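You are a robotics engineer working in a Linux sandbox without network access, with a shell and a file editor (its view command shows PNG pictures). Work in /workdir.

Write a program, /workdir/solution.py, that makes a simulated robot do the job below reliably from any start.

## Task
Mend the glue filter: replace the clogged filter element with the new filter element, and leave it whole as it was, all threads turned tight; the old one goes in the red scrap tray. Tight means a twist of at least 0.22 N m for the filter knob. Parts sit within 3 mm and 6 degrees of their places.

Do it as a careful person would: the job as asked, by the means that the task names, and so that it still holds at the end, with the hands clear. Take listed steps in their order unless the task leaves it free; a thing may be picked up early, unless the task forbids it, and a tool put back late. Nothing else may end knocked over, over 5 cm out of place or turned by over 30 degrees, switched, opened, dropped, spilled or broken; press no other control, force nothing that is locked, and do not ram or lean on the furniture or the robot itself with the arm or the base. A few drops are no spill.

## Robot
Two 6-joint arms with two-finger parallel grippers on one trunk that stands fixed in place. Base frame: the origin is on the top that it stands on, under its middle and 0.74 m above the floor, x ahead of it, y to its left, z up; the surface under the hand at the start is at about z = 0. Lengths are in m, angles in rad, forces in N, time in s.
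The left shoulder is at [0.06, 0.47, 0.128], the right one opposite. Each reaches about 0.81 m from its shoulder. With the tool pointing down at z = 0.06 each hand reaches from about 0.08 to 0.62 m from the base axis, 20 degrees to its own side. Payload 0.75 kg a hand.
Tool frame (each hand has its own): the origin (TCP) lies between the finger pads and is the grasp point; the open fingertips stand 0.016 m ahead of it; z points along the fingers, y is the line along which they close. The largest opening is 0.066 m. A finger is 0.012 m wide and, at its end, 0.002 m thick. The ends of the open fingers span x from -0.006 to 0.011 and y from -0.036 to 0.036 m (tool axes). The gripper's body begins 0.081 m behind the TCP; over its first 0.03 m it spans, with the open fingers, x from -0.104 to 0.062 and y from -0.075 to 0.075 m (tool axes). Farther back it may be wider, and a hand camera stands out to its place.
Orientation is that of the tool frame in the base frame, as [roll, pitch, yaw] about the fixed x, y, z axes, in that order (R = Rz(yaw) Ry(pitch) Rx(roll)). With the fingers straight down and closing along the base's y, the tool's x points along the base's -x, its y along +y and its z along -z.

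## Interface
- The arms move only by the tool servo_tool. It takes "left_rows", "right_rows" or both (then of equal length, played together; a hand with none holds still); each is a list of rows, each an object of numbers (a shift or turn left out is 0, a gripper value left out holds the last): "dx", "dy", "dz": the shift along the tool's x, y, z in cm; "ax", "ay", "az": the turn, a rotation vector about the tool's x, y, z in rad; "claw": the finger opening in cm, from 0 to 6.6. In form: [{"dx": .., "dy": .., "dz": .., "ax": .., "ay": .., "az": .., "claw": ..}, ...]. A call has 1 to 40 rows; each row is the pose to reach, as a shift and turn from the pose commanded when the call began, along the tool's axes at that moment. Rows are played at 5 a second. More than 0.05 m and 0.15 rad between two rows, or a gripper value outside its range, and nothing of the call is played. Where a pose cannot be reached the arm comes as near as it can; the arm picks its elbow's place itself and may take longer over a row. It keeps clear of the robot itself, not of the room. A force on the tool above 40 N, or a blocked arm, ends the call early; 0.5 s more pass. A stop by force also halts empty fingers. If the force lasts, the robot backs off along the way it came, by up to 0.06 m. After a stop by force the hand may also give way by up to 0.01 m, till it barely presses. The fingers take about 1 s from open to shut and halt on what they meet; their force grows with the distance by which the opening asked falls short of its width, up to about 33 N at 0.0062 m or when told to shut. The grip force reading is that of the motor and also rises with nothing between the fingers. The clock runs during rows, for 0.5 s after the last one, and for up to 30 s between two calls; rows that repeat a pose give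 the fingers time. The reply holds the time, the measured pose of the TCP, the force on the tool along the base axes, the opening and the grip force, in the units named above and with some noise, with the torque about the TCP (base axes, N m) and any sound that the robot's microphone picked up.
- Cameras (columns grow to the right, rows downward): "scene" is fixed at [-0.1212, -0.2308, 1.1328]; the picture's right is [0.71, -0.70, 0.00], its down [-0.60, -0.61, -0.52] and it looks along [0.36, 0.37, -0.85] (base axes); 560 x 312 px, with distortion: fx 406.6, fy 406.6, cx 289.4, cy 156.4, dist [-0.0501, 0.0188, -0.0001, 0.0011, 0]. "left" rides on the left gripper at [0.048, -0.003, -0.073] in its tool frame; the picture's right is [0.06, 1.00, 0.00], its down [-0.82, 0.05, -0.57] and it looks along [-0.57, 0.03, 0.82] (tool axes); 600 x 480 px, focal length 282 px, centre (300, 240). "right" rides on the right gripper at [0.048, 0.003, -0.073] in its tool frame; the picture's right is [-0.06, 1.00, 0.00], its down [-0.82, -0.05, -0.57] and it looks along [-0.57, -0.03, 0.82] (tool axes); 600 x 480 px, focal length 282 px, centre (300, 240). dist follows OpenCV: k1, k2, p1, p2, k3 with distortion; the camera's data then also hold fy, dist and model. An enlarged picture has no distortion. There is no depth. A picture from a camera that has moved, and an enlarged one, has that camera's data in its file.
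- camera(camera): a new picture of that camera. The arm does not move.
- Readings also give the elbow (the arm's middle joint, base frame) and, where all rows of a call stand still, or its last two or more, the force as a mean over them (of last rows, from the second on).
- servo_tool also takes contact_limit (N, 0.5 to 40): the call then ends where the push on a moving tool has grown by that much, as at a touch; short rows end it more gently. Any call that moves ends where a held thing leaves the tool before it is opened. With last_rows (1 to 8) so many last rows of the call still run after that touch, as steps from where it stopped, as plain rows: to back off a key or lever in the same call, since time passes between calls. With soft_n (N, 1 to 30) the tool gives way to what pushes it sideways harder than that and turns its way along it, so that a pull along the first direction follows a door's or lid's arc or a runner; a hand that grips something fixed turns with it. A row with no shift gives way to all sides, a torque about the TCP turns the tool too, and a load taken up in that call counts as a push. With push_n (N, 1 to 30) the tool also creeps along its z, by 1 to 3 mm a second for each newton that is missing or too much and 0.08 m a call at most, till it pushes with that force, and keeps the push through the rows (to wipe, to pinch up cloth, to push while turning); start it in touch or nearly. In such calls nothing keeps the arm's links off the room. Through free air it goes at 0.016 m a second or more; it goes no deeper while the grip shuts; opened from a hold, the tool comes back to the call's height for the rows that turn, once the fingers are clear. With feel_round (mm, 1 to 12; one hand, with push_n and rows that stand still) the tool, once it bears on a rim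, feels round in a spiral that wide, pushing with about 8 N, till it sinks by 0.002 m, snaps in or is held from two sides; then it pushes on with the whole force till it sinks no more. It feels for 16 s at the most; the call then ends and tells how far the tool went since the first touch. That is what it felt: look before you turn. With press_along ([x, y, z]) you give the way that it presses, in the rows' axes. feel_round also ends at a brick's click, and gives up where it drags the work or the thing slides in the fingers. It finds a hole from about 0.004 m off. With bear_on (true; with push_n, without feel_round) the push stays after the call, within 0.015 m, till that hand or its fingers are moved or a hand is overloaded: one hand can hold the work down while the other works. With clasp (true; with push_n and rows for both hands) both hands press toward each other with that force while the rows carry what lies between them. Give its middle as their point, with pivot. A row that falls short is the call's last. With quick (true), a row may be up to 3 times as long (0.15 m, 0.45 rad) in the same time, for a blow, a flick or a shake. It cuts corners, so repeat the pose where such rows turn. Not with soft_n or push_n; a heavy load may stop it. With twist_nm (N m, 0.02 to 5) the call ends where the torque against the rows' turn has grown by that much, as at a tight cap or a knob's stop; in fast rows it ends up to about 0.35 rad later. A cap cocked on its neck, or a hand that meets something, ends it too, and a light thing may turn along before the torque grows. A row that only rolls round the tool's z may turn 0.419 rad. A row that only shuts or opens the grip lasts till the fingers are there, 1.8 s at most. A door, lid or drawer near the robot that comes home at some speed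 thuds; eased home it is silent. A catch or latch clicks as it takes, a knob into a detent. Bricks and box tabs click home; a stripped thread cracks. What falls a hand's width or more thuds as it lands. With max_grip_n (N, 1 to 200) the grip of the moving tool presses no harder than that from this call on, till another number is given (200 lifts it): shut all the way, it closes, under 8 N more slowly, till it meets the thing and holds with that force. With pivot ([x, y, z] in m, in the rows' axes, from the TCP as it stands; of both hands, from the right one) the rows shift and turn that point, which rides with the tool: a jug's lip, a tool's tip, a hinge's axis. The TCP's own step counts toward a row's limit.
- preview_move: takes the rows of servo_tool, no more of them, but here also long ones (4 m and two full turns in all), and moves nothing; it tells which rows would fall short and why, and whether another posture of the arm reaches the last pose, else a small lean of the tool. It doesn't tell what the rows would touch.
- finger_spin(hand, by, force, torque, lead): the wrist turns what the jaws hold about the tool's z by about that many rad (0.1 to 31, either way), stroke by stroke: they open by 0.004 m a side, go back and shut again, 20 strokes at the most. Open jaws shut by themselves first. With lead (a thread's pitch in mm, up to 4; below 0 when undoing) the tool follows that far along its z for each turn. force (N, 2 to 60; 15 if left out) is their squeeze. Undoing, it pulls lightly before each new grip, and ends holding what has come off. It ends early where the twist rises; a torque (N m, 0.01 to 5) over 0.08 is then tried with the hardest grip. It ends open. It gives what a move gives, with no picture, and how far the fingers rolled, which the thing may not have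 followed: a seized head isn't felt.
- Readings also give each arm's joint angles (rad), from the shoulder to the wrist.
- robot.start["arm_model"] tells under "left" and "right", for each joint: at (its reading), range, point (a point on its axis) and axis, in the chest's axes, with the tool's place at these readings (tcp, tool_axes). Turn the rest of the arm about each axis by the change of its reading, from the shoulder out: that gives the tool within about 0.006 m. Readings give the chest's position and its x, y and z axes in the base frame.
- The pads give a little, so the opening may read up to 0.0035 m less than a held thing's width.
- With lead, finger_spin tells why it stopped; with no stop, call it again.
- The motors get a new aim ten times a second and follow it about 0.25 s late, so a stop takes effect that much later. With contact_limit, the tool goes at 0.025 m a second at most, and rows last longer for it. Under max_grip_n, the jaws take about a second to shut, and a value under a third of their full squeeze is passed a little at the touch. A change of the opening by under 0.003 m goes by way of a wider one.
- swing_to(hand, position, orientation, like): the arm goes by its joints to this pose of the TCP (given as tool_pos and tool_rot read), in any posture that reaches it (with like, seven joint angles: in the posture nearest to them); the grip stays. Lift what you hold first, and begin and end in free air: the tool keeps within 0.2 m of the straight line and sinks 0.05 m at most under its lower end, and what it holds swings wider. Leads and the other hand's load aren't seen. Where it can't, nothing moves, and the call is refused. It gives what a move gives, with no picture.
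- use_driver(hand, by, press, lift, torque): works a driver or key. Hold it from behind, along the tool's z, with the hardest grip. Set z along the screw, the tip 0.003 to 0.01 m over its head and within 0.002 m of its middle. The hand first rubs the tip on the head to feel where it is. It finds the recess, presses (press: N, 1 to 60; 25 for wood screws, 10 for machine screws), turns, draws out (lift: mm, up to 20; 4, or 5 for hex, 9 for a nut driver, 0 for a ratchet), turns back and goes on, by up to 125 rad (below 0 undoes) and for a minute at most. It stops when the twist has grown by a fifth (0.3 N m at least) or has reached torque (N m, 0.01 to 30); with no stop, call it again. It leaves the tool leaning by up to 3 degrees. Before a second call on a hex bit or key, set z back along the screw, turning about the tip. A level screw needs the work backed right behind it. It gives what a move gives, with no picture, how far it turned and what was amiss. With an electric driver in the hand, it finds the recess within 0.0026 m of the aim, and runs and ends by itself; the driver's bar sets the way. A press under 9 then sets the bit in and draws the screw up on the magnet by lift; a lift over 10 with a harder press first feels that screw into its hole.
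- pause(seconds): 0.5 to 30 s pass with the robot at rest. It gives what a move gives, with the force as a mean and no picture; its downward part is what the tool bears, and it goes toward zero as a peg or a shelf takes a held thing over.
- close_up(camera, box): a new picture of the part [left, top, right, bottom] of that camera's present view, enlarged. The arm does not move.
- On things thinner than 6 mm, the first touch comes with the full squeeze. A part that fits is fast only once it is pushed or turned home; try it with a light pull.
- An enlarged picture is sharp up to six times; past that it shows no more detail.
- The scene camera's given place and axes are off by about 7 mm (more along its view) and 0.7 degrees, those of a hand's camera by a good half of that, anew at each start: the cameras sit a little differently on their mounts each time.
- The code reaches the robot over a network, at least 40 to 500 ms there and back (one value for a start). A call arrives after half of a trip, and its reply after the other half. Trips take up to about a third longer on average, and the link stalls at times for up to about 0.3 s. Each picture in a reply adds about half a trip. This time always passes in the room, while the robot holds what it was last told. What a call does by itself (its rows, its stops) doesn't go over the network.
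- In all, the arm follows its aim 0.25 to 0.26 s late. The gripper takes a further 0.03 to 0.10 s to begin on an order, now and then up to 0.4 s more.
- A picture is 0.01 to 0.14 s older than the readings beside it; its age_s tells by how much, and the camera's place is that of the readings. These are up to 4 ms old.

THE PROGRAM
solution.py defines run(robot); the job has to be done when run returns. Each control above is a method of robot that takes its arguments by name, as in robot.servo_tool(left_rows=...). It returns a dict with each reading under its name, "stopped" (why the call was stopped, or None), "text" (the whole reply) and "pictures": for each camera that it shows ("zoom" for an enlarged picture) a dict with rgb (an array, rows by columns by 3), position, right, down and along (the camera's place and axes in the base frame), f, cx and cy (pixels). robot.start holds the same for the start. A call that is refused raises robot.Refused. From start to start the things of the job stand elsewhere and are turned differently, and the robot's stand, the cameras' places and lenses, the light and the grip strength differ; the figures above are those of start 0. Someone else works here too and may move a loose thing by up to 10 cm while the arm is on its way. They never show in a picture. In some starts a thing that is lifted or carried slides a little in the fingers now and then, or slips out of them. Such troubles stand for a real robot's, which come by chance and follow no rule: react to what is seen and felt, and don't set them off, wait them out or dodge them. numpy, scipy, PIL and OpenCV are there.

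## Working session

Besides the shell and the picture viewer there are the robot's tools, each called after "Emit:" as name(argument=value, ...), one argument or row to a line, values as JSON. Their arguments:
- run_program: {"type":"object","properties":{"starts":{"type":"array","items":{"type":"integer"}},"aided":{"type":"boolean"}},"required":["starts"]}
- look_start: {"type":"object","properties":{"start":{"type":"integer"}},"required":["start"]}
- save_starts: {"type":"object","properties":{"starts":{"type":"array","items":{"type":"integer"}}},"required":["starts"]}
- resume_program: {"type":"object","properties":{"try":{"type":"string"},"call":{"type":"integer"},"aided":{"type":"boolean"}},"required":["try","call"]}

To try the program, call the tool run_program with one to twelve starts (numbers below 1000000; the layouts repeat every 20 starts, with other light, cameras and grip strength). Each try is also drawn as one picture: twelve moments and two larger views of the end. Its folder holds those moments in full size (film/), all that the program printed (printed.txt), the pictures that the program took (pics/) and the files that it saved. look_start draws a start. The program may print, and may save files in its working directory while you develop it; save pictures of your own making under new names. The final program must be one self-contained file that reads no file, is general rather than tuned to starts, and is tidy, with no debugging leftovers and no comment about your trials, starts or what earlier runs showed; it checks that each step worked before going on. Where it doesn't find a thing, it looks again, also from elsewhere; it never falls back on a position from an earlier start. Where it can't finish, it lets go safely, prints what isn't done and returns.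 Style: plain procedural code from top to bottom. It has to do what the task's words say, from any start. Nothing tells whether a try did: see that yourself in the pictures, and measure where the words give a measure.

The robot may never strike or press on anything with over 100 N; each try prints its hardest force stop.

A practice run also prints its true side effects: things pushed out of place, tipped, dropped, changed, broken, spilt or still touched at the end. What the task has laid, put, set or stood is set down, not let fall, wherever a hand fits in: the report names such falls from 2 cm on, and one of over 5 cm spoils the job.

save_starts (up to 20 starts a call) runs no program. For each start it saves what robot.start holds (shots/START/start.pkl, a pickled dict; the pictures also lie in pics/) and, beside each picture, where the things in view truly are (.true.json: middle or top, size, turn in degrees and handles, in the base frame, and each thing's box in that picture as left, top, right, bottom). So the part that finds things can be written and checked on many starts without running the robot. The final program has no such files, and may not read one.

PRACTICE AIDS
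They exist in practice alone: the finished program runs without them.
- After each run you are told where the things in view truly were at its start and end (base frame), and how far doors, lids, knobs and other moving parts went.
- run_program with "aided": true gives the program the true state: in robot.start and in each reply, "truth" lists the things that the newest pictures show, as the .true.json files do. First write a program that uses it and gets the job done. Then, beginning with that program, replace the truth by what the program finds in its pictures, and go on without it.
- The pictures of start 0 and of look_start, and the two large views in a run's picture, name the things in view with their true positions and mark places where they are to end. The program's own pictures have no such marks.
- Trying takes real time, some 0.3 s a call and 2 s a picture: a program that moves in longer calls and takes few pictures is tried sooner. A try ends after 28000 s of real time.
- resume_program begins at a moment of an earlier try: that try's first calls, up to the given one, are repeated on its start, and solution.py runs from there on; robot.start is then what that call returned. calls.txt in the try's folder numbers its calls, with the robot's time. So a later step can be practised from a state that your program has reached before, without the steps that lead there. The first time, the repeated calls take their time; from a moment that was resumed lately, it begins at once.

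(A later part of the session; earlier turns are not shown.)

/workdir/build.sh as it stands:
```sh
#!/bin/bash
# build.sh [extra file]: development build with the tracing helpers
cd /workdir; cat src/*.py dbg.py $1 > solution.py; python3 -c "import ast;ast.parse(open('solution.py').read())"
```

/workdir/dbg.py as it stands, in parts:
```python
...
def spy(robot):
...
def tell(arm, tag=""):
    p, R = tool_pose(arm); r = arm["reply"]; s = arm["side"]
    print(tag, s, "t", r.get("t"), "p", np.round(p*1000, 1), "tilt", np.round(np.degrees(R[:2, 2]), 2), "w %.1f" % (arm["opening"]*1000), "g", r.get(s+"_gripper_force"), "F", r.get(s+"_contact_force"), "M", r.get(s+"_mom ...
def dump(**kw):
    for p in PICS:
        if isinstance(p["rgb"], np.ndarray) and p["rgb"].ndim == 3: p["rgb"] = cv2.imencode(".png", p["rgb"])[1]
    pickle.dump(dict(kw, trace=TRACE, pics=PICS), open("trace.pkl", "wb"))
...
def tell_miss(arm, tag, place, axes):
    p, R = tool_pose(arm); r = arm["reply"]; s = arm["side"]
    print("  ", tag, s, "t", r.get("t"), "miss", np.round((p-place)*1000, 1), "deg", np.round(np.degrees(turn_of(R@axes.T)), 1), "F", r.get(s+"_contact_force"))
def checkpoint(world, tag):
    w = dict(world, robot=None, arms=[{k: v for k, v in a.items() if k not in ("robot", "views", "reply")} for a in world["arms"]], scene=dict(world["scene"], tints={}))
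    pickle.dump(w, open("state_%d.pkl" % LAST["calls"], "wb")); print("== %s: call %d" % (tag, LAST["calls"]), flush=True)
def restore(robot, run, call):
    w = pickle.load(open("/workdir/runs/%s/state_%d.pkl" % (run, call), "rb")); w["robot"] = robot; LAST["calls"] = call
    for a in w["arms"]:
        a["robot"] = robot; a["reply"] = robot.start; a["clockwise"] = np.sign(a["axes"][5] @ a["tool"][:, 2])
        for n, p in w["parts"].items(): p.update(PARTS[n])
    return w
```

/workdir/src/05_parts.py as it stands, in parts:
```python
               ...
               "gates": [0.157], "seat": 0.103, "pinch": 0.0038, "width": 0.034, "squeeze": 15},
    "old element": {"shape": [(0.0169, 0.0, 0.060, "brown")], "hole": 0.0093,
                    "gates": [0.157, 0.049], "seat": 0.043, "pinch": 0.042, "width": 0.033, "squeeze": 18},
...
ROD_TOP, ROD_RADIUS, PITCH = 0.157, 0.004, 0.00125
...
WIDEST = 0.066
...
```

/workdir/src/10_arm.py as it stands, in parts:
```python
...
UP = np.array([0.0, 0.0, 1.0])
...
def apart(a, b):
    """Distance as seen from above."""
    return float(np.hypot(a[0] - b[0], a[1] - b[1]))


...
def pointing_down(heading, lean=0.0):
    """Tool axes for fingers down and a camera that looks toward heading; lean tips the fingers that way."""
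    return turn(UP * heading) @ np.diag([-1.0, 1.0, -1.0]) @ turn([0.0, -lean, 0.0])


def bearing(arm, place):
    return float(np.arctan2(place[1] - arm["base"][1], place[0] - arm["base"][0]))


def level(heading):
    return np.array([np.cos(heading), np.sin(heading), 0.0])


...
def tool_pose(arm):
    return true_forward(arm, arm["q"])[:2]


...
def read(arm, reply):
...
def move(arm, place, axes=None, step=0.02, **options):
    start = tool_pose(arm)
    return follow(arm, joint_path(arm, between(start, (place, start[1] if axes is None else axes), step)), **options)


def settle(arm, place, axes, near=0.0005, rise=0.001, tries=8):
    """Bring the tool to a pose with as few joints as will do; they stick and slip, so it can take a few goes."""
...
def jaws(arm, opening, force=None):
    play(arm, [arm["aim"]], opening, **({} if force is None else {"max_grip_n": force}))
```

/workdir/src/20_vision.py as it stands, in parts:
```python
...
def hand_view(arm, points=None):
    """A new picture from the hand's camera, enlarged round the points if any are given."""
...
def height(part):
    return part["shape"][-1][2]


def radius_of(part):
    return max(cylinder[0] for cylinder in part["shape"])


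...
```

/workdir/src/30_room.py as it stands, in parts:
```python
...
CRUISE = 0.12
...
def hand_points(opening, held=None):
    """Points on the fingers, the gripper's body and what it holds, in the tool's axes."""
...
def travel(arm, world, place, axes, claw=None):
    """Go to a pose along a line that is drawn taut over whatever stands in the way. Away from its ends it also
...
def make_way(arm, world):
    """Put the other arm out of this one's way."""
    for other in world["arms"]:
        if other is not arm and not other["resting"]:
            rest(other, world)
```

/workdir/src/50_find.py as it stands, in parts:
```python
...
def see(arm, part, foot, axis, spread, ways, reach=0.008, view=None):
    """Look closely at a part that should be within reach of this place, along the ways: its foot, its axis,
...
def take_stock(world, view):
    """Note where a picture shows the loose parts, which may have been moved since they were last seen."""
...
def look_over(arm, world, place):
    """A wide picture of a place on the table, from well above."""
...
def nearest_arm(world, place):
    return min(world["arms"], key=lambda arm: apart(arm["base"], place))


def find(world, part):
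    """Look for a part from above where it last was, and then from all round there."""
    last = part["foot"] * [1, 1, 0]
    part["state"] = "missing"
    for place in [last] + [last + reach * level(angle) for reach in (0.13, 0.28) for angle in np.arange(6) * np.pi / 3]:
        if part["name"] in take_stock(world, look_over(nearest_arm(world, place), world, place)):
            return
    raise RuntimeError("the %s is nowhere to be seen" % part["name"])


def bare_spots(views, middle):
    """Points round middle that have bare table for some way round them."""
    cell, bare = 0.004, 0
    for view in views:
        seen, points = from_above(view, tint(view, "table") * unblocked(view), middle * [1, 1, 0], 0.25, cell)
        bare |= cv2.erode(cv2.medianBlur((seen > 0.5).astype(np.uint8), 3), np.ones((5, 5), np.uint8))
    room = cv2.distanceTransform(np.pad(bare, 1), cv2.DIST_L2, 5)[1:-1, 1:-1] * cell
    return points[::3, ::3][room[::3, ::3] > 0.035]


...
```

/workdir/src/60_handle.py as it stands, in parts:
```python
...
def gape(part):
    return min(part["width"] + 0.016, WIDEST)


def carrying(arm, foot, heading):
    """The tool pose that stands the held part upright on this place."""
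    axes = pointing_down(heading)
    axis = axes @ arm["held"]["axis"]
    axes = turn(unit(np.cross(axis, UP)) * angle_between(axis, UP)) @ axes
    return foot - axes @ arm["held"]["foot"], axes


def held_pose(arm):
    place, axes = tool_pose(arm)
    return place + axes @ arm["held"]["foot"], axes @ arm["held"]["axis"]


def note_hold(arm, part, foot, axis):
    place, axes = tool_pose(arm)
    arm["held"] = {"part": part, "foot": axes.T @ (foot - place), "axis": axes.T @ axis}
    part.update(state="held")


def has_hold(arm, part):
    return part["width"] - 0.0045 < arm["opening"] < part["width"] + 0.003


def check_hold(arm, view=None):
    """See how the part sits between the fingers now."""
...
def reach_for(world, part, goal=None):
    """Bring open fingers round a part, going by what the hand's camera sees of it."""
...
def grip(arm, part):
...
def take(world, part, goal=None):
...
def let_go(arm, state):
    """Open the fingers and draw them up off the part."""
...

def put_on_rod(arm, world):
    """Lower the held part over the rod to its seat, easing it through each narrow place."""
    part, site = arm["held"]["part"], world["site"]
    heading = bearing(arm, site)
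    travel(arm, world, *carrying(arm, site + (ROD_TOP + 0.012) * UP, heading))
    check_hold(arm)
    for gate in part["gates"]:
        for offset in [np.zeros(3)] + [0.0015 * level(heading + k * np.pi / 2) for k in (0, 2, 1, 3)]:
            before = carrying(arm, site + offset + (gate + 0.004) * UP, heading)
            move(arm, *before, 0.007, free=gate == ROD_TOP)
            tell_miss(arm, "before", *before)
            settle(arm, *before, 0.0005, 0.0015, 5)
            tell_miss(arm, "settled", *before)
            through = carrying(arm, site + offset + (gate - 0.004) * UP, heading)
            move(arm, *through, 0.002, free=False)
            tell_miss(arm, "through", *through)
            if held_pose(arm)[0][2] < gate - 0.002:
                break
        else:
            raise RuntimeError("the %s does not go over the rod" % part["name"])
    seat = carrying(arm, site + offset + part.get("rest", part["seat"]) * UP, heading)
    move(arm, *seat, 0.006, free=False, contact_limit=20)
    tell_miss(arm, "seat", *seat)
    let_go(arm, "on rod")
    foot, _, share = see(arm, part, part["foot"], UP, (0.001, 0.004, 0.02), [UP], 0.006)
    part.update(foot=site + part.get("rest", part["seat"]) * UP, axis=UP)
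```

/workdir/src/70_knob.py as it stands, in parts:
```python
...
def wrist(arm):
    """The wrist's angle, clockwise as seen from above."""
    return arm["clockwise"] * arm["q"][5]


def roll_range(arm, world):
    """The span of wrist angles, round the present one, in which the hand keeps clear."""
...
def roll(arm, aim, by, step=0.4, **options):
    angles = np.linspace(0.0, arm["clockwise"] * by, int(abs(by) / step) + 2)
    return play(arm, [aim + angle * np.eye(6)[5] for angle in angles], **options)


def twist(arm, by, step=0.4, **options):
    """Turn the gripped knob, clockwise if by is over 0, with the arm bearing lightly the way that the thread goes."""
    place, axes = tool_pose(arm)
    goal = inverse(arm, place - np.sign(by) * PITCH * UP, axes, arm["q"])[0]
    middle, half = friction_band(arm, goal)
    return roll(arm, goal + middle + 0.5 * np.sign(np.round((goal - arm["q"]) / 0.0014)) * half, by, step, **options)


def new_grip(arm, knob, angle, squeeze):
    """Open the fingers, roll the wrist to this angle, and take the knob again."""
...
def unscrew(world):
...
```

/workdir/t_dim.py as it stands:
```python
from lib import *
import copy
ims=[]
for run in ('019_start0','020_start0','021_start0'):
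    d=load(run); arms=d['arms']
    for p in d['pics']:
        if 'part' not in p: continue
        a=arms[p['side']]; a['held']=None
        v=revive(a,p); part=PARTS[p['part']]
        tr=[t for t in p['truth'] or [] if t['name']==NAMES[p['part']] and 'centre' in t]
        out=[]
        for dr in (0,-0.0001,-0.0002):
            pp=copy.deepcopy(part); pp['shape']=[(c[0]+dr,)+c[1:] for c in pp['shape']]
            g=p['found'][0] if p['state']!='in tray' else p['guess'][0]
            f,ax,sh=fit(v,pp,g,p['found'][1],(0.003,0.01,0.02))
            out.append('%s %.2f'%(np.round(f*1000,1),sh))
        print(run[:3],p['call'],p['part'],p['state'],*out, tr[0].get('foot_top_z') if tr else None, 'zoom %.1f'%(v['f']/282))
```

```bash
cd /workdir; python3 - <<'EOF'
s=open('src/05_parts.py').read()
s=s.replace('''"old element": {"shape": [(0.0169, 0.0, 0.060, "brown")], "hole": 0.0093,''','''"old element": {"shape": [(0.0169, 0.0, 0.004, "brown"), (0.0160, 0.004, 0.056, "brown"),
                              (0.0169, 0.056, 0.060, "brown")], "hole": 0.0093,''')
open('src/05_parts.py','w').write(s)

s=open('src/60_handle.py').read()
i=s.index("def put_on_rod")
s=s[:i]+'''def put_on_rod(arm, world):
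    """Lower the held part over the rod to its seat, easing it through each narrow place."""
    part, site = arm["held"]["part"], world["site"]
    heading = bearing(arm, site)
    travel(arm, world, *carrying(arm, site + (ROD_TOP + 0.012) * UP, heading))
    check_hold(arm)
    for gate in part["gates"]:
        for offset in [np.zeros(3)] + [0.0015 * level(heading + k * np.pi / 2) for k in (0, 2, 1, 3)]:
            before = carrying(arm, site + offset + (gate + 0.004) * UP, heading)
            move(arm, *before, 0.007, free=gate == ROD_TOP)
            tell_miss(arm, "before", *before)
            settle(arm, *before, 0.0005, 0.0015, 5)
            tell_miss(arm, "settled", *before)
            through = carrying(arm, site + offset + (gate - 0.004) * UP, heading)
            move(arm, *through, 0.002, free=False)
            tell_miss(arm, "through", *through)
            check_hold(arm)
            if held_pose(arm)[0][2] < gate - 0.002:
                break
        else:
            raise RuntimeError("the %s does not go over the rod" % part["name"])
    seat = carrying(arm, site + part.get("rest", part["seat"]) * UP, heading)
    move(arm, *seat, 0.006, free=False, contact_limit=20)
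    tell_miss(arm, "seat", *seat)
    let_go(arm, "on rod")
    if not find_on_rod(arm, world, part) or not is_seated(part):
        raise RuntimeError("the %s is not on its seat" % part["name"])
'''
open('src/60_handle.py','w').write(s)

s=open('src/50_find.py').read()
i=s.index("def find(world, part)"); j=s.index("def bare_spots")
s=s[:i]+'''def find_on_rod(arm, world, part):
    """Whether the part is seen on the rod, on its seat or above it."""
    site = world["site"]
    corners = [site + z * UP + (radius_of(part) + 0.006) * level(k * np.pi / 4)
               for z in (part["seat"], max(part["seat"] + height(part), ROD_TOP) + 0.008) for k in range(8)]
    reach = (ROD_TOP - part["seat"]) / 2 + 0.002
    foot, _, share = see(arm, part, site + (ROD_TOP + part["seat"]) / 2 * UP, UP, (0.001, 0.003, 0.02), [UP], reach,
                         hand_view(arm, corners))
    if share > 0.45:
        part.update(foot=site + foot[2] * UP, axis=UP, state="on rod")
    return share > 0.45


def is_seated(part):
    return part["state"] == "on rod" and part["foot"][2] < part.get("rest", part["seat"]) + 0.0025


def find(world, part):
    """Look for a part from above where it last was, and then from all round there."""
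    last = part["foot"] * [1, 1, 0]
    part["state"] = "missing"
    if apart(last, world["site"]) < 0.04:
        arm = world["arms"][0]
        make_way(arm, world)
        travel(arm, world, world["site"] + (ROD_TOP + 0.06) * UP, pointing_down(bearing(arm, world["site"])), WIDEST)
        if find_on_rod(arm, world, part):
            return
    for place in [last] + [last + reach * level(angle) for reach in (0.13, 0.28) for angle in np.arange(6) * np.pi / 3]:
        if part["name"] in take_stock(world, look_over(nearest_arm(world, place), world, place)):
            return
    raise RuntimeError("the %s is nowhere to be seen" % part["name"])


'''+s[j:]
open('src/50_find.py','w').write(s)

s=open('src/70_knob.py').read()
s+='''

def screw_on(world):
    """Run the knob down the thread till it meets resistance, then turn it tight, slowly and with the hardest grip."""
    knob = world["parts"]["knob"]
    arm = reach_for(world, knob)
    low, high = roll_range(arm, world)
    turned, top = 0.0, knob["foot"][2]
    while turned < 70.0:
        new_grip(arm, knob, low, knob["squeeze"])
        free = twist(arm, high - low, twist_nm=0.15)
        turned += wrist(arm) - low
        tell(arm, "screwed %.1f" % turned)
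        knob["foot"] = world["site"] + max(top - turned * PITCH / (2 * np.pi), knob["seat"]) * UP
        if not free:
            break
    new_grip(arm, knob, low + 1.0, 200)
    for k in range(8):
        twist(arm, 0.1, 0.03)
        tell(arm, "tighten %.2f" % (wrist(arm) - low - 1.0))
        r = arm["robot"].camera(camera=arm["side"])
        print([t for t in r["truth"] if "knob" in t["name"]])
        if abs(arm["reply"][arm["side"] + "_moment"][2]) > 0.4:
            break
    note_hold(arm, knob, knob["foot"], UP)
    let_go(arm, "on rod")
    find_on_rod(arm, world, knob)
'''
open('src/70_knob.py','w').write(s)

open('src/80_job.py','w').write('''

# ---------------------------------------------------------------- the job

def recover(world, part):
    """After a mishap, raise the hands and find out where the part has got to."""
    for arm in world["arms"]:
        if arm["held"] is not None and not has_hold(arm, part):
            part.update(foot=held_pose(arm)[0], state="missing")
            arm["held"] = None
        if not arm["resting"]:
            place = tool_pose(arm)[0]
            if arm["held"] is None:
                jaws(arm, gape(part))
            lowest = np.min(place[2] + hand_points(arm["opening"], arm["held"]) @ tool_pose(arm)[1][2])
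            top = ROD_TOP + 0.012 if apart(place, world["site"]) < 0.06 else CRUISE
            move(arm, place + max(top - lowest, 0.0) * UP, step=0.008, free=False)
    if part["state"] != "held":
        find(world, part)


def bring(world, name, state):
    """Bring a part into a state: on the table, in the tray or on the rod."""
    part = world["parts"][name]
    put = {"on table": put_aside, "in tray": put_in_tray, "on rod": put_on_rod}[state]
    for _ in range(8):
        if part["state"] == state and (state != "on rod" or is_seated(part)):
            return
        goal = {"on table": None, "in tray": world["tray"] + CRUISE * UP, "on rod": world["site"] + (ROD_TOP + 0.012) * UP}
        try:
            holders = [arm for arm in world["arms"] if arm["held"] is not None]
            if not holders:
                holders = [unscrew(world) if name == "knob" and state == "on table" else take(world, part, goal[state])]
            put(holders[0], world)
        except RuntimeError as trouble:
            print("Trying again:", trouble)
            recover(world, part)
    raise RuntimeError("the %s could not be put %s" % (name, state.replace(" ", " the ")))
''')
EOF
cat > e4.py <<'EOF'

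def run(robot):
    spy(robot)
    world = restore(robot, "022_start0", 179)
    try:
        for n in ("new element", "gasket", "disc", "housing", "washer", "knob"):
            bring(world, n, "on rod"); checkpoint(world, n + " on")
        screw_on(world)
    except RuntimeError as e:
        print("FAILED", e)
    finally: dump(site=world["site"], arms={a["side"]: {k: v for k, v in a.items() if k not in ("robot", "views", "reply")} for a in world["arms"]})
EOF
./build.sh e4.py; python3 t_dim.py | grep -E "old"
```

```text
021 168 old element on rod [138.6  17.3  43. ] 0.92 [138.6  17.6  44. ] 0.91 [138.5  17.8  45. ] 0.91 [0.043, 0.103] zoom 5.0
021 171 old element held [138.6  17.7  44.1] 0.91 [138.5  17.9  44.6] 0.92 [138.5  18.1  45. ] 0.92 [0.043, 0.103] zoom 2.5
021 174 old element held [267.9 272.7 123.3] 0.99 [267.7 272.9 123.7] 0.99 [267.6 273.  124.2] 0.99 [0.122, 0.182] zoom 1.0
021 179 old element in tray [245.2 294.5   4.3] 0.92 [245.  294.6   5. ] 0.92 [244.8 294.8   5.5] 0.90 [0.004, 0.064] zoom 4.1
```

Emit:
resume_program(
  try="022_start0",
  call=179,
  aided=true,
)

```text
start 0: the program ran to its end; ended at 792 s after 209 calls; force stops 0; side effects: none; picture: runs/023_start0/film.png
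truly, at the start (base frame, m): new filter element middle [0.262, 0.026, 0.03], turned -3.0 degrees; filter housing middle [0.148, 0.02, 0.087], turned -90.0 degrees; filter knob middle [0.148, 0.02, 0.155], turned -90.0 degrees; red scrap tray top [0.248, 0.3, 0.004], turned -90.0 degrees; red scrap tray middle [0.248, 0.3, 0.018], turned -90.0 degrees
truly, at the end (base frame, m): filter housing middle [0.148, 0.019, 0.087], turned -91.0 degrees; filter knob middle [0.148, 0.02, 0.155], turned 163.0 degrees; leaflet middle [0.435, -0.025, 0.133], turned -90.0 degrees; red scrap tray middle [0.248, 0.3, 0.018], turned -90.0 degrees
: call 323
  see #325 knob on rod foot [138.8  17.9 150.2] moved [-0.2  0.3 -0.4] tilt [ 0.  -0.1] share 0.62 TRUE [0.148, 0.02, 0.162] foot [0.151, 0.174] tilt 0
   hover left t 681.5 miss [-0.7  0.2 29.5] deg [-0.2  0.   0.3] F [-0.3, 1.2, -1.2]
   down left t 685.4 miss [ 0.5  0.4 -0.5] deg [-0.  -0.1 -0. ] F [0.1, -1.1, -0.2]
   settled left t 685.4 miss [ 0.5  0.4 -0.5] deg [-0.  -0.1 -0. ] F [0.1, -1.1, -0.2]
   regrip left t 689.6 miss [ 0.6 -0.5 -0.7] deg [-0.  -0.1  0. ] F [0.5, -1.4, 0.1]
screwed 5.6 left t 697.2 p [139.5  16.8 176.6] tilt [ 0.03 -0.22] w 34.3 g 23.0 F [0.9, -4.0, -0.1] M [0.1, 0.1, 0.04] 
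   regrip left t 703.6 miss [ 0.1 -1.4 -0.2] deg [-0.4 -0.1 -0. ] F [-0.6, -0.5, -0.7]
screwed 11.2 left t 710.4 p [140.2  16.4 176.2] tilt [-0.08 -0.49] w 34.3 g 21.9 F [1.4, -2.3, -0.7] M [0.07, 0.12, -0.02] 
   regrip left t 716.7 miss [ 0.7 -1.8  1.9] deg [-0.6  0.  -0. ] F [1.0, 0.0, 0.1]
screwed 16.8 left t 722.7 p [140.5  16.2 177.2] tilt [-0.16 -0.81] w 35.0 g 22.5 F [1.7, -1.2, 0.5] M [0.08, 0.09, 0.04] 
   regrip left t 728.9 miss [ 1.3 -2.2  2.7] deg [-1. -0.  0.] F [0.3, -1.2, -0.9]
screwed 22.4 left t 737.2 p [139.3  17.7 173.7] tilt [-0.07  0.3 ] w 34.3 g 21.3 F [0.4, 1.6, -0.8] M [-0.2, 0.05, 0.05] 
   regrip left t 743.7 miss [-0.  -0.7  0.7] deg [0.1 0.  0. ] F [0.2, 3.4, -2.6]
screwed 28.0 left t 750.1 p [139.8  17.  173.4] tilt [0.04 0.11] w 34.5 g 22.0 F [0.1, -0.6, -0.3] M [0.03, -0.05, 0.04] 
   regrip left t 756.4 miss [ 0.7 -1.   1.7] deg [-0.  -0.2  0. ] F [-0.4, 3.1, -2.5]
screwed 33.6 left t 762.8 p [140.   16.7 173.8] tilt [ 0.13 -0.03] w 35.0 g 22.5 F [1.4, -1.5, 0.7] M [0.11, -0.04, 0.06] 
   regrip left t 769.0 miss [ 0.4 -2.2  3.6] deg [-0.4 -0.1 -0. ] F [0.7, -1.8, 1.4]
   ! left 779.4 stopped in row 6 (left hand): the torque grew by the amount asked; the commanded pose is now the measured one []
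screwed 38.1 left t 780.2 p [139.   17.3 171.2] tilt [-0.25 -0.04] w 34.0 g 21.7 F [-0.6, -3.0, 0.0] M [0.23, 0.08, 0.09] 
   regrip left t 785.5 miss [-0.8 -0.6  0.9] deg [-0.1  0.3  0. ] F [-1.2, 1.5, -3.3]
tighten 0.07 left t 788.5 p [138.4  16.6 171.6] tilt [-0.33 -0.43] w 34.5 g 32.8 F [0.0, -5.2, 4.4] M [0.24, 0.16, 0.46] 
[{'name': 'filter knob', 'centre': [0.148, 0.02, 0.155], 'size': [0.036, 0.036, 0.023], 'yaw': 163.0, 'tilt': 0, 'foot_top_z': [0.143, 0.166]}]
  see #388 knob on rod foot [139.   16.9 143.2] moved [ 0.  -0.7 -6.8] tilt [-0.3  0.5] share 0.73 TRUE [0.148, 0.02, 0.155] foot [0.143, 0.166] tilt 0
```

```bash
cd /workdir; cut -c1-190 runs/023_start0/printed.txt | head -150
```

```text
  stock new element 0.77 [253.  23.   0.] 1.4
  see #183 new element on table foot [248.2  22.5  -0. ] moved [-4.8 -0.2 -0. ] tilt [-0. -0.] share 0.07 TRUE [0.256, -0.038, 0.03] foot [0.0, 0.06] tilt 0
Trying again: the new element is not where it was
  stock new element 0.68 [246. -42.  -0.] 64.5
  stock new element 0.79 [246. -42.   0.] 0.3
  see #191 new element on table foot [246.2 -42.3  -0.2] moved [ 0.6 -0.3 -0.2] tilt [-0.1  0.1] share 0.88 TRUE [0.256, -0.038, 0.03] foot [0.0, 0.06] tilt 0
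   hover left t 425.0 miss [-1.1  0.5 33.8] deg [ 0.   0.1 -0. ] F [0.7, 1.1, -1.3]
   down left t 429.0 miss [ 0.2 -0.5  1.1] deg [0.1 0.  0.1] F [-1.8, 3.8, -3.0]
   settled left t 429.0 miss [ 0.2 -0.5  1.1] deg [0.1 0.  0.1] F [-1.8, 3.8, -3.0]
grip left t 430.7 p [248.1 -44.5  58.3] tilt [0.11 0.17] w 31.3 g 15.7 F [2.7, -6.7, 4.8] M [0.23, 0.2, 0.01] 
  see #194 new element held foot [246.6 -42.5   0.1] moved [ 0.4 -0.2  0.1] tilt [-0.6  0.2] share 0.95 TRUE [0.256, -0.039, 0.03] foot [0.0, 0.06] tilt 0
  hold [ 2.4  0.  58.2] [ 0.6 -0.1]
lifted left t 432.9 p [247.6 -45.1  74.9] tilt [ 0.05 -0.03] w 31.3 g 16.3 F [1.7, -4.3, 0.9] M [0.12, -0.02, 0.0] 
  see #197 new element held foot [138.7  17.3 168.5] moved [-0.2 -0.4  0.1] tilt [ 0.  -0.1] share 0.94 TRUE [0.148, 0.02, 0.198] foot [0.168, 0.229] tilt 0
  hold [ 2.1 -0.2 58.2] [ 0.6 -0.1]
   before left t 439.7 miss [ 0.4 -0.  -0.4] deg [0.2 0.  0.1] F [0.6, 0.6, -0.8]
   settled left t 439.7 miss [ 0.4 -0.  -0.4] deg [0.2 0.  0.1] F [0.6, 0.6, -0.8]
   through left t 442.0 miss [-0.6 -0.3 -0.5] deg [-0.  -0.2 -0.1] F [-0.3, -0.4, -1.3]
  see #200 new element held foot [138.3  17.5 152.6] moved [-0.3  0.3  0.1] tilt [-0.2 -0. ] share 0.95 TRUE [0.147, 0.02, 0.183] foot [0.152, 0.213] tilt 0
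  hold [ 2.4 -0.5 58.1] [ 0.5 -0.2]
   before left t 446.8 miss [-0.3 -0.3  1.3] deg [-0.2 -0.1  0.1] F [-0.5, 1.9, -1.4]
   settled left t 446.8 miss [-0.3 -0.3  1.3] deg [-0.2 -0.1  0.1] F [-0.5, 1.9, -1.4]
   through left t 449.3 miss [-0.1  0.1  2.1] deg [-0.1 -0.1  0. ] F [-0.7, 4.2, -2.1]
  see #203 new element held foot [139.   17.6  47. ] moved [-0.1  0.  -0.1] tilt [-0.   0.1] share 0.87 TRUE [0.148, 0.02, 0.077] foot [0.047, 0.107] tilt 0
  hold [ 2.4 -0.6 58.2] [ 0.6 -0.1]
   before left t 451.3 miss [ 0.2 -0.5  0.9] deg [-0.1  0.   0.1] F [0.5, -3.1, 0.2]
   settled left t 460.4 miss [-0.2 -0.2  1.1] deg [-0.1  0.   0.1] F [1.1, -3.5, -0.1]
   through left t 463.1 miss [-0.2  0.3  0.9] deg [-0.  -0.1  0. ] F [0.9, -0.5, -0.6]
  see #210 new element held foot [139.5  17.4  45.8] moved [ 0.3  1.1 -0.1] tilt [ 0.2 -1.2] share 0.86 TRUE [0.149, 0.019, 0.076] foot [0.045, 0.107] tilt 2
  hold [ 3.4 -0.1 58.3] [-0.7 -0. ]
   seat left t 465.1 miss [ 0.1 -0.2  0.1] deg [-0.1  0.   0.1] F [0.6, -1.6, -0.1]
  see #214 new element on rod foot [138.8  17.2  42.9] moved [ -0.2  -0.3 -57.1] tilt [ 0. -0.] share 0.85 TRUE [0.148, 0.02, 0.073] foot [0.043, 0.103] tilt 0
== new element on: call 214
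  stock disc 1.0 [175. 163.  -0.] 0.2
  stock gasket 1.0 [127. 246.  -0.] 0.5
  stock knob 0.94 [105. 187.   0.] 1.4
  stock washer 0.87 [ 67. 248.   0.] 0.2
  see #218 gasket on table foot [126.7 246.8   0.1] moved [-0.2  0.3  0.1] tilt [-0.1 -0. ] share 1.00 TRUE [0.133, 0.249, 0.004] foot [0.0, 0.008] tilt 0
   hover left t 478.5 miss [ 0.8 -1.1 23.6] deg [-0.3 -0.1  0.3] F [-0.6, 0.2, -0.2]
   down left t 481.3 miss [-0.4 -0.8  0.8] deg [-0.1  0.  -0.1] F [-0.2, -0.3, -0.8]
   settled left t 481.3 miss [-0.4 -0.8  0.8] deg [-0.1  0.  -0.1] F [-0.2, -0.3, -0.8]
grip left t 483.2 p [129.4 247.   20.5] tilt [-0.07 -0.16] w 32.4 g 15.9 F [-0.2, 1.2, 0.1] M [-0.01, -0.03, -0.04] 
  see #221 gasket held foot [126.2 246.3  -0.2] moved [-0.5 -0.6 -0.2] tilt [-1.   0.2] share 1.00 TRUE [0.132, 0.249, 0.004] foot [0.0, 0.008] tilt 0
  hold [ 3.2  0.3 20.7] [1.  0.3]
lifted left t 485.4 p [129.2 247.7  35.7] tilt [0.01 0.04] w 32.4 g 15.8 F [1.5, -1.0, -0.9] M [0.07, 0.02, -0.01] 
  see #224 gasket held foot [138.3  17.6 165.6] moved [-0.6  0.1  0.2] tilt [-0.2 -0.1] share 1.00 TRUE [0.147, 0.02, 0.17] foot [0.166, 0.175] tilt 1
  hold [ 3.4 -0.3 20.5] [1.3 0.2]
   before left t 493.5 miss [-1.1 -0.3  0.2] deg [-0.1  0.3  0.1] F [0.7, 0.5, -0.9]
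   settled left t 498.1 miss [0.2 0.1 1. ] deg [ 0.1 -0.1 -0.2] F [-1.5, 3.9, -2.7]
   through left t 500.7 miss [-0.4 -0.5  1.2] deg [-0.1  0.1  0.2] F [0.7, -4.4, 3.2]
  see #229 gasket held foot [138.3  17.  154.3] moved [-0.2 -0.   0. ] tilt [ 0. -0.] share 1.00 TRUE [0.148, 0.02, 0.159] foot [0.154, 0.163] tilt 1
  hold [ 3.4 -0.5 20.4] [1.1 0.2]
   seat left t 505.1 miss [ 0.2 -0.6  0. ] deg [ 0.1  0.  -0.2] F [0.6, -3.3, 2.2]
  see #233 gasket on rod foot [139.2  17.3 103.2] moved [  0.2  -0.3 -26.8] tilt [-0.1 -0. ] share 0.86 TRUE [0.148, 0.02, 0.107] foot [0.103, 0.111] tilt 0
== gasket on: call 233
  stock disc 1.0 [175. 164.  -0.] 0.2
  stock washer 0.97 [ 67. 248.   0.] 0.4
  stock knob 0.78 [106. 187.   0.] 0.6
  see #237 disc on table foot [174.5 163.7  -0.1] moved [-0.1  0.2 -0.1] tilt [0.  0.1] share 1.00 TRUE [0.182, 0.166, 0.007] foot [0.0, 0.014] tilt 0
   hover left t 516.3 miss [ 0.2 -0.6 27.2] deg [ 0.1 -0.1  0.2] F [0.5, 0.4, -0.8]
   down left t 519.5 miss [-0.5 -0.2  0.8] deg [-0.1 -0.   0.1] F [0.7, -1.6, -1.2]
   settled left t 519.5 miss [-0.5 -0.2  0.8] deg [-0.1 -0.   0.1] F [0.7, -1.6, -1.2]
grip left t 520.9 p [172.9 160.9  22.7] tilt [ 0.02 -0.08] w 18.6 g 22.2 F [0.2, 1.5, 0.4] M [-0.03, -0.04, 0.0] 
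  see #240 disc held foot [173.6 163.7  -0.2] moved [-0.9 -0.  -0.2] tilt [0.3 0.6] share 1.00 TRUE [0.181, 0.166, 0.007] foot [0.0, 0.014] tilt 0
  hold [ 2.9 -0.6 22.9] [0.6 0.1]
lifted left t 523.1 p [172.6 161.5  37.8] tilt [ 0.06 -0.16] w 18.6 g 22.4 F [0.0, 1.6, -1.6] M [-0.12, -0.08, -0.01] 
  see #243 disc held foot [138.9  18.9 170. ] moved [0.5 0.4 0.2] tilt [-0.1  0. ] share 1.00 TRUE [0.148, 0.021, 0.177] foot [0.17, 0.185] tilt 1
  hold [ 3.2 -0.  22.7] [ 0.4 -0.1]
   before left t 530.1 miss [-0.6 -0.8 -0.5] deg [0.1 0.1 0. ] F [0.0, -3.0, 0.1]
   settled left t 534.6 miss [-0.3 -0.3 -0.1] deg [ 0.2 -0.2 -0. ] F [-0.9, 1.5, -2.7]
   through left t 536.9 miss [ 0.1 -0.7  0.5] deg [-0.2  0.1  0. ] F [0.0, -0.1, -1.5]
  see #248 disc held foot [138.5  16.7 152.7] moved [-0.6  0.  -0.7] tilt [0.1 0.9] share 1.00 TRUE [0.148, 0.019, 0.161] foot [0.153, 0.168] tilt 0
  hold [ 3.4 -0.6 23.5] [ 1.1 -0. ]
   seat left t 541.0 miss [-0.2 -0.5  0.6] deg [-0.2 -0.   0.1] F [0.2, 1.2, -1.5]
  see #252 disc on rod foot [138.7  17.  110.9] moved [ -0.3  -0.6 -23.1] tilt [0.1 0.3] share 0.90 TRUE [0.148, 0.02, 0.118] foot [0.111, 0.125] tilt 0
== disc on: call 252
  stock knob 0.95 [104. 187.   0.] 2.1
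  stock housing 0.81 [ 20. 185.  -0.] 3.4
  stock washer 0.67 [ 66. 248.   0.] 0.7
  see #256 housing on table foot [ 19.7 186.3   0. ] moved [-0.1  1.6  0. ] tilt [ 0.1 -0.1] share 0.60 TRUE [0.027, 0.187, 0.052] foot [0.0, 0.104] tilt 0
   hover left t 551.8 miss [-0.5 -1.4 53.2] deg [ 0.   0.1 -0.1] F [0.3, 0.9, -1.6]
   down left t 556.0 miss [-0.4 -0.8  1.3] deg [0.  0.  0.1] F [-0.4, -1.1, 0.2]
   settled left t 556.0 miss [-0.4 -0.8  1.3] deg [0.  0.  0.1] F [-0.4, -1.1, 0.2]
grip left t 557.8 p [ 18.9 182.7  86.1] tilt [-0.18  0.04] w 52.7 g 32.7 F [0.2, -3.1, 1.2] M [0.05, -0.04, 0.03] 
  see #259 housing held foot [ 19.1 186.6   0.1] moved [-0.6  0.2  0.1] tilt [-0.2 -0. ] share 0.71 TRUE [0.026, 0.187, 0.052] foot [0.0, 0.104] tilt 0
  hold [ 3.8 -0.1 86.1] [-0.  -0.4]
lifted left t 560.0 p [ 18.8 183.2  99.3] tilt [-0.1   0.55] w 52.7 g 33.0 F [-1.3, -1.7, -1.0] M [0.12, -0.03, -0.02] 
  see #262 housing held foot [138.4  19.2 174.4] moved [ 0.2 -0.1  0. ] tilt [-0.   0.5] share 0.78 TRUE [0.147, 0.022, 0.226] foot [0.174, 0.278] tilt 1
  hold [ 3.7  0.2 86. ] [-0.1 -0.4]
   before left t 567.5 miss [ 0.  -0.4 -2. ] deg [ 0.3 -0.   0.1] F [0.4, -2.3, -1.3]
   settled left t 578.8 miss [ 0.2 -0.8 -0.4] deg [-0.3  0.   0. ] F [0.0, -3.3, -0.1]
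   through left t 581.1 miss [ 0.  -0.5 -3.6] deg [ 0.4  0.1 -0.1] F [0.0, 2.2, -4.4]
  see #270 housing held foot [138.7  17.9 150. ] moved [-0.3  0.3  0.5] tilt [ 0.2 -0.4] share 0.73 TRUE [0.148, 0.02, 0.202] foot [0.15, 0.254] tilt 0
  hold [ 4.1 -0.  85.5] [-0.  -0.3]
   before left t 585.4 miss [ 0.8 -0.4 -0.6] deg [ 0.  -0.1  0. ] F [0.2, -2.7, -0.8]
   settled left t 594.5 miss [-0.3  0.  -0.6] deg [ 0.4  0.1 -0. ] F [-0.1, 2.5, -4.0]
   through left t 596.8 miss [-0.1 -0.7  1.5] deg [-0.1 -0.   0. ] F [0.9, -1.2, -2.0]
  see #277 housing held foot [139.2  16.2  60.8] moved [ 0.3 -0.4 -0.6] tilt [-0.1  0.2] share 0.80 TRUE [0.148, 0.019, 0.113] foot [0.061, 0.165] tilt 0
  hold [ 3.6  0.1 86.1] [ 0.  -0.3]
   before left t 598.9 miss [-0.   0.2  0.2] deg [-0.1 -0.1 -0.3] F [-0.1, -1.9, -0.6]
   settled left t 598.9 miss [-0.   0.2  0.2] deg [-0.1 -0.1 -0.3] F [-0.1, -1.9, -0.6]
   through left t 601.4 miss [ 0.3 -0.6  0.7] deg [-0.  -0.1  0.1] F [0.6, -2.3, -0.6]
  see #280 housing held foot [139.1  17.   39.6] moved [-0.3  0.2 -0.1] tilt [-0.1 -0.1] share 0.74 TRUE [0.148, 0.02, 0.091] foot [0.04, 0.143] tilt 0
  hold [ 3.9 -0.1 86.2] [-0.1 -0.3]
   seat left t 603.4 miss [-0.2 -0.4  1.5] deg [-0.2  0.   0.1] F [-0.4, -2.1, -0.5]
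  see #284 housing on rod foot [138.8  16.7  35.1] moved [ -0.2  -0.8 -60.9] tilt [ 0.1 -0.1] share 0.62 TRUE [0.148, 0.019, 0.087] foot [0.035, 0.139] tilt 0
== housing on: call 284
  stock washer 0.99 [ 67. 248.   0.] 0.1
  stock knob 0.96 [105. 188.   0.] 1.1
  see #288 washer on table foot [ 66.7 248.3   0.4] moved [0.2 0.2 0.4] tilt [-0.   0.1] share 1.00 TRUE [0.073, 0.25, 0.003] foot [0.0, 0.005] tilt 0
   hover left t 615.3 miss [-0.2 -1.1 23.9] deg [-0.4 -0.1 -0.3] F [0.0, -1.8, 0.2]
   down left t 618.1 miss [-0.3 -1.   1.1] deg [-0.2 -0.1 -0.2] F [0.0, -1.2, -1.4]
   settled left t 618.1 miss [-0.3 -1.   1.1] deg [-0.2 -0.1 -0.2] F [0.0, -1.2, -1.4]
grip left t 619.8 p [ 66.5 244.5  17.7] tilt [ 0.13 -0.24] w 22.5 g 17.7 F [-0.6, -0.1, -0.3] M [-0.05, -0.04, -0.02] 
  see #291 washer held foot [ 66.1 247.5  -1.4] moved [-0.6 -0.8 -1.4] tilt [0.2 3.6] share 0.98 TRUE [0.072, 0.25, 0.003] foot [0.0, 0.005] tilt 0
  hold [ 3.1 -0.4 19.1] [3.4 0.4]
lifted left t 622.1 p [ 66.1 245.8  33.8] tilt [ 0.14 -0.08] w 22.5 g 17.9 F [-0.7, -1.0, -1.0] M [0.12, 0.02, 0.03] 
  see #294 washer held foot [139.2  17.8 168.6] moved [-0.  -0.  -0.2] tilt [-0.   0.5] share 1.00 TRUE [0.148, 0.021, 0.172] foot [0.169, 0.176] tilt 4
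  hold [ 3.1 -0.4 19.2] [4.1 0.6]
   before left t 629.9 miss [-0.2  0.5  0.9] deg [-0.2 -0.1 -0.1] F [0.0, 4.3, -1.5]
   settled left t 641.4 miss [-1.7 -0.4  0.8] deg [-0.3 -0.4 -0.2] F [0.0, -1.4, -0.3]
   through left t 643.9 miss [-0.7 -0.4  0. ] deg [-0.2  0.  -0.1] F [-0.2, 2.3, -1.7]
  see #302 washer held foot [138.4  17.  152.9] moved [ 0.1 -0.1 -0.1] tilt [0.  0.9] share 1.00 TRUE [0.147, 0.02, 0.157] foot [0.154, 0.161] tilt 4
  hold [ 3.  -0.3 19.3] [4.7 0.7]
   seat left t 646.9 miss [ 0.1 -1.   0.7] deg [-0.2  0.  -0.1] F [-0.2, 1.7, -1.2]
  see #306 washer on rod foot [138.9  17.1 138.8] moved [-0.1 -0.4 -9.2] tilt [-0.   0.1] share 1.00 TRUE [0.148, 0.019, 0.141] foot [0.139, 0.144] tilt 0
== washer on: call 306
  stock knob 0.82 [105. 187.   0.] 1.0
  see #310 knob on table foot [104.5 187.6  -0.2] moved [-0.3  0.5 -0.2] tilt [-0.  -0.1] share 0.69 TRUE [0.111, 0.189, 0.012] foot [0.0, 0.023] tilt 0
   hover left t 657.4 miss [ 0.7 -1.5 28.7] deg [-0.2 -0.   0.1] F [2.0, -2.0, 0.2]
   down left t 660.6 miss [-0.4 -1.   0.4] deg [ 0.1  0.  -0.1] F [0.9, 0.1, -1.1]
   settled left t 660.6 miss [-0.4 -1.   0.4] deg [ 0.1  0.  -0.1] F [0.9, 0.1, -1.1]
grip left t 662.1 p [103.7 186.4  28. ] tilt [0.06 0.03] w 34.5 g 22.8 F [-0.1, -2.9, 1.7] M [0.11, 0.02, 0.01] 
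  see #313 knob held foot [103.  187.6  -0.7] moved [-1.5 -0.  -0.7] tilt [ 1.1 -0.9] share 0.75 TRUE [0.11, 0.189, 0.012] foot [0.0, 0.023] tilt 0
  hold [ 1.2 -0.6 28.7] [-1.   1.1]
lifted left t 664.3 p [103.1 187.2  43.1] tilt [-0.05  0.19] w 34.5 g 22.6 F [-0.5, 0.9, -1.7] M [0.08, -0.01, -0.03] 
  see #316 knob held foot [139.   17.9 165.5] moved [ 0.2 -0.5 -0.4] tilt [ 0.3 -1. ] share 0.77 TRUE [0.148, 0.02, 0.178] foot [0.166, 0.19] tilt 1
  hold [ 0.7 -0.5 29.1] [-1.5  1.3]
   before left t 671.2 miss [-0.  -0.2  0.6] deg [-0.2  0.1  0. ] F [0.8, -0.2, -0.9]
   settled left t 671.2 miss [-0.  -0.2  0.6] deg [-0.2  0.1  0. ] F [0.8, -0.2, -0.9]
   through left t 673.7 miss [ 0.1 -0.2  1. ] deg [-0.2  0.1 -0.1] F [0.3, 2.3, -2.0]
  see #319 knob held foot [139.2  17.4 154.4] moved [0.1 0.1 0.4] tilt [0.4 0.7] share 0.79 TRUE [0.148, 0.02, 0.167] foot [0.154, 0.179] tilt 2
  hold [ 0.7 -0.3 28.7] [-1.   1.7]
   seat left t 676.0 miss [-0.3 -0.1  1.1] deg [ 0.1 -0.   0.1] F [0.0, -1.1, -0.5]
  see #323 knob on rod foot [138.9  17.8 150.6] moved [-0.1  0.3  0.6] tilt [-0.2 -0.3] share 0.69 TRUE [0.148, 0.02, 0.162] foot [0.151, 0.174] tilt 0
== knob on: call 323
  see #325 knob on rod foot [138.8  17.9 150.2] moved [-0.2  0.3 -0.4] tilt [ 0.  -0.1] share 0.62 TRUE [0.148, 0.02, 0.162] foot [0.151, 0.174] tilt 0
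   hover left t 681.5 miss [-0.7  0.2 29.5] deg [-0.2  0.   0.3] F [-0.3, 1.2, -1.2]
   down left t 685.4 miss [ 0.5  0.4 -0.5] deg [-0.  -0.1 -0. ] F [0.1, -1.1, -0.2]
   settled left t 685.4 miss [ 0.5  0.4 -0.5] deg [-0.  -0.1 -0. ] F [0.1, -1.1, -0.2]
```

View /workdir/runs/023_start0/film.png

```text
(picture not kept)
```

```bash
cd /workdir; cat > e5.py <<'EOF'

def run(robot):
    spy(robot)
    world = restore(robot, "023_start0", 323)
    try:
        knob = world["parts"]["knob"]
        arm = reach_for(world, knob)
        low, high = roll_range(arm, world)
        turned, top = 0.0, knob["foot"][2]
        while turned < 33.0:
            new_grip(arm, knob, low, knob["squeeze"])
            free = twist(arm, high - low, twist_nm=0.15)
            turned += wrist(arm) - low
            tell(arm, "screwed %.1f" % turned)
            knob["foot"] = world["site"] + max(top - turned * PITCH / (2 * np.pi), knob["seat"]) * UP
        checkpoint(world, "near")
        new_grip(arm, knob, low, 200)
        twist(arm, 2.6, 0.1, twist_nm=0.15)
        for k in range(34):
            roll(arm, arm["aim"], 0.1 if k < 12 else 0.05, 0.05)
            r = arm["reply"]
            tr = [t for t in robot.camera(camera="left")["truth"] if "knob" in t["name"]][0]
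            print("%.3f" % (wrist(arm) - low), "lag %.3f" % (arm["aim"][5] - arm["q"][5]), "M", r["left_moment"], "w", r["left_gripper_width"], "yaw", tr["yaw"], tr["foot_top_z"], r["stopped"])
            if r["left_moment"][2] > 0.9 or r["stopped"]: break
    except RuntimeError as e:
        print("FAILED", e)
    finally: dump(site=world["site"], arms={a["side"]: {k: v for k, v in a.items() if k not in ("robot", "views", "reply")} for a in world["arms"]})
EOF
./build.sh e5.py
```

```text
(no output)
```

Emit:
resume_program(
  try="023_start0",
  call=323,
  aided=true,
)

```text
start 0: the program ran to its end; ended at 835 s after 120 calls; force stops 0; side effects: ft knob is still touched; picture: runs/024_start0/film.png
truly, at the start (base frame, m): new filter element middle [0.262, 0.026, 0.03], turned -3.0 degrees; filter housing middle [0.148, 0.02, 0.087], turned -90.0 degrees; filter knob middle [0.148, 0.02, 0.155], turned -90.0 degrees; red scrap tray top [0.248, 0.3, 0.004], turned -90.0 degrees; red scrap tray middle [0.248, 0.3, 0.018], turned -90.0 degrees
truly, at the end (base frame, m): filter housing middle [0.148, 0.019, 0.087], turned -91.0 degrees; fibre washer middle [0.148, 0.02, 0.141], turned -91.0 degrees; filter knob middle [0.148, 0.02, 0.155], turned 152.0 degrees; leaflet middle [0.435, -0.025, 0.133], turned -90.0 degrees; red scrap tray middle [0.248, 0.3, 0.018], turned -90.0 degrees
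 [0.144, 0.167] None
2.902 lag -0.006 M [-0.04, 0.23, 0.07] w 0.0345 yaw -106.0 [0.144, 0.167] None
3.001 lag -0.007 M [0.01, 0.19, 0.05] w 0.0345 yaw -112.0 [0.144, 0.167] None
3.100 lag -0.008 M [0.12, 0.34, 0.03] w 0.0345 yaw -117.0 [0.144, 0.167] None
3.200 lag -0.008 M [-0.15, 0.21, 0.07] w 0.0343 yaw -123.0 [0.144, 0.167] None
3.305 lag -0.003 M [-0.17, 0.25, 0.08] w 0.0343 yaw -129.0 [0.144, 0.167] None
3.404 lag -0.004 M [-0.11, 0.25, 0.05] w 0.0343 yaw -134.0 [0.144, 0.167] None
3.502 lag -0.006 M [0.2, 0.38, 0.04] w 0.0343 yaw -140.0 [0.144, 0.167] None
3.599 lag -0.009 M [0.09, 0.22, 0.04] w 0.034 yaw -145.0 [0.144, 0.167] None
3.695 lag -0.013 M [-0.04, 0.18, 0.06] w 0.034 yaw -150.0 [0.144, 0.167] None
3.795 lag -0.013 M [0.05, 0.22, 0.07] w 0.034 yaw -156.0 [0.144, 0.167] None
3.847 lag -0.011 M [-0.06, 0.13, 0.05] w 0.034 yaw -158.0 [0.144, 0.167] None
3.901 lag -0.007 M [0.15, -0.07, 0.06] w 0.034 yaw -162.0 [0.144, 0.167] None
3.948 lag -0.010 M [-0.32, -0.09, 0.07] w 0.034 yaw -164.0 [0.144, 0.167] None
3.998 lag -0.010 M [-0.37, -0.06, 0.05] w 0.034 yaw -167.0 [0.144, 0.167] None
4.052 lag -0.006 M [-0.36, -0.1, 0.04] w 0.034 yaw -170.0 [0.144, 0.167] None
4.102 lag -0.006 M [0.28, -0.03, 0.11] w 0.034 yaw -173.0 [0.143, 0.166] None
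4.145 lag -0.013 M [0.09, 0.06, 0.1] w 0.034 yaw -175.0 [0.143, 0.166] None
4.195 lag -0.013 M [-0.32, -0.02, 0.17] w 0.034 yaw -178.0 [0.143, 0.166] None
4.244 lag -0.014 M [0.15, 0.19, 0.19] w 0.034 yaw 180.0 [0.143, 0.166] None
4.291 lag -0.017 M [0.24, 0.18, 0.17] w 0.034 yaw 177.0 [0.143, 0.166] None
4.336 lag -0.022 M [-0.16, 0.06, 0.2] w 0.0338 yaw 175.0 [0.143, 0.166] None
4.384 lag -0.024 M [-0.15, 0.07, 0.22] w 0.0338 yaw 172.0 [0.143, 0.166] None
4.431 lag -0.027 M [0.1, 0.09, 0.32] w 0.0338 yaw 170.0 [0.143, 0.166] None
4.477 lag -0.031 M [-0.02, 0.09, 0.31] w 0.0338 yaw 168.0 [0.143, 0.166] None
4.524 lag -0.034 M [0.06, 0.1, 0.37] w 0.0338 yaw 166.0 [0.143, 0.166] None
4.572 lag -0.036 M [-0.02, 0.1, 0.41] w 0.0338 yaw 164.0 [0.143, 0.166] None
4.615 lag -0.043 M [0.23, 0.12, 0.43] w 0.0338 yaw 162.0 [0.143, 0.166] None
4.665 lag -0.043 M [0.16, 0.18, 0.48] w 0.0338 yaw 160.0 [0.143, 0.166] None
4.714 lag -0.044 M [0.13, 0.1, 0.55] w 0.0338 yaw 158.0 [0.143, 0.166] None
4.760 lag -0.048 M [0.14, 0.05, 0.56] w 0.0338 yaw 156.0 [0.143, 0.166] None
4.809 lag -0.049 M [0.23, 0.03, 0.57] w 0.034 yaw 154.0 [0.143, 0.166] None
4.860 lag -0.048 M [0.28, 0.04, 0.61] w 0.034 yaw 152.0 [0.143, 0.166] None
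```

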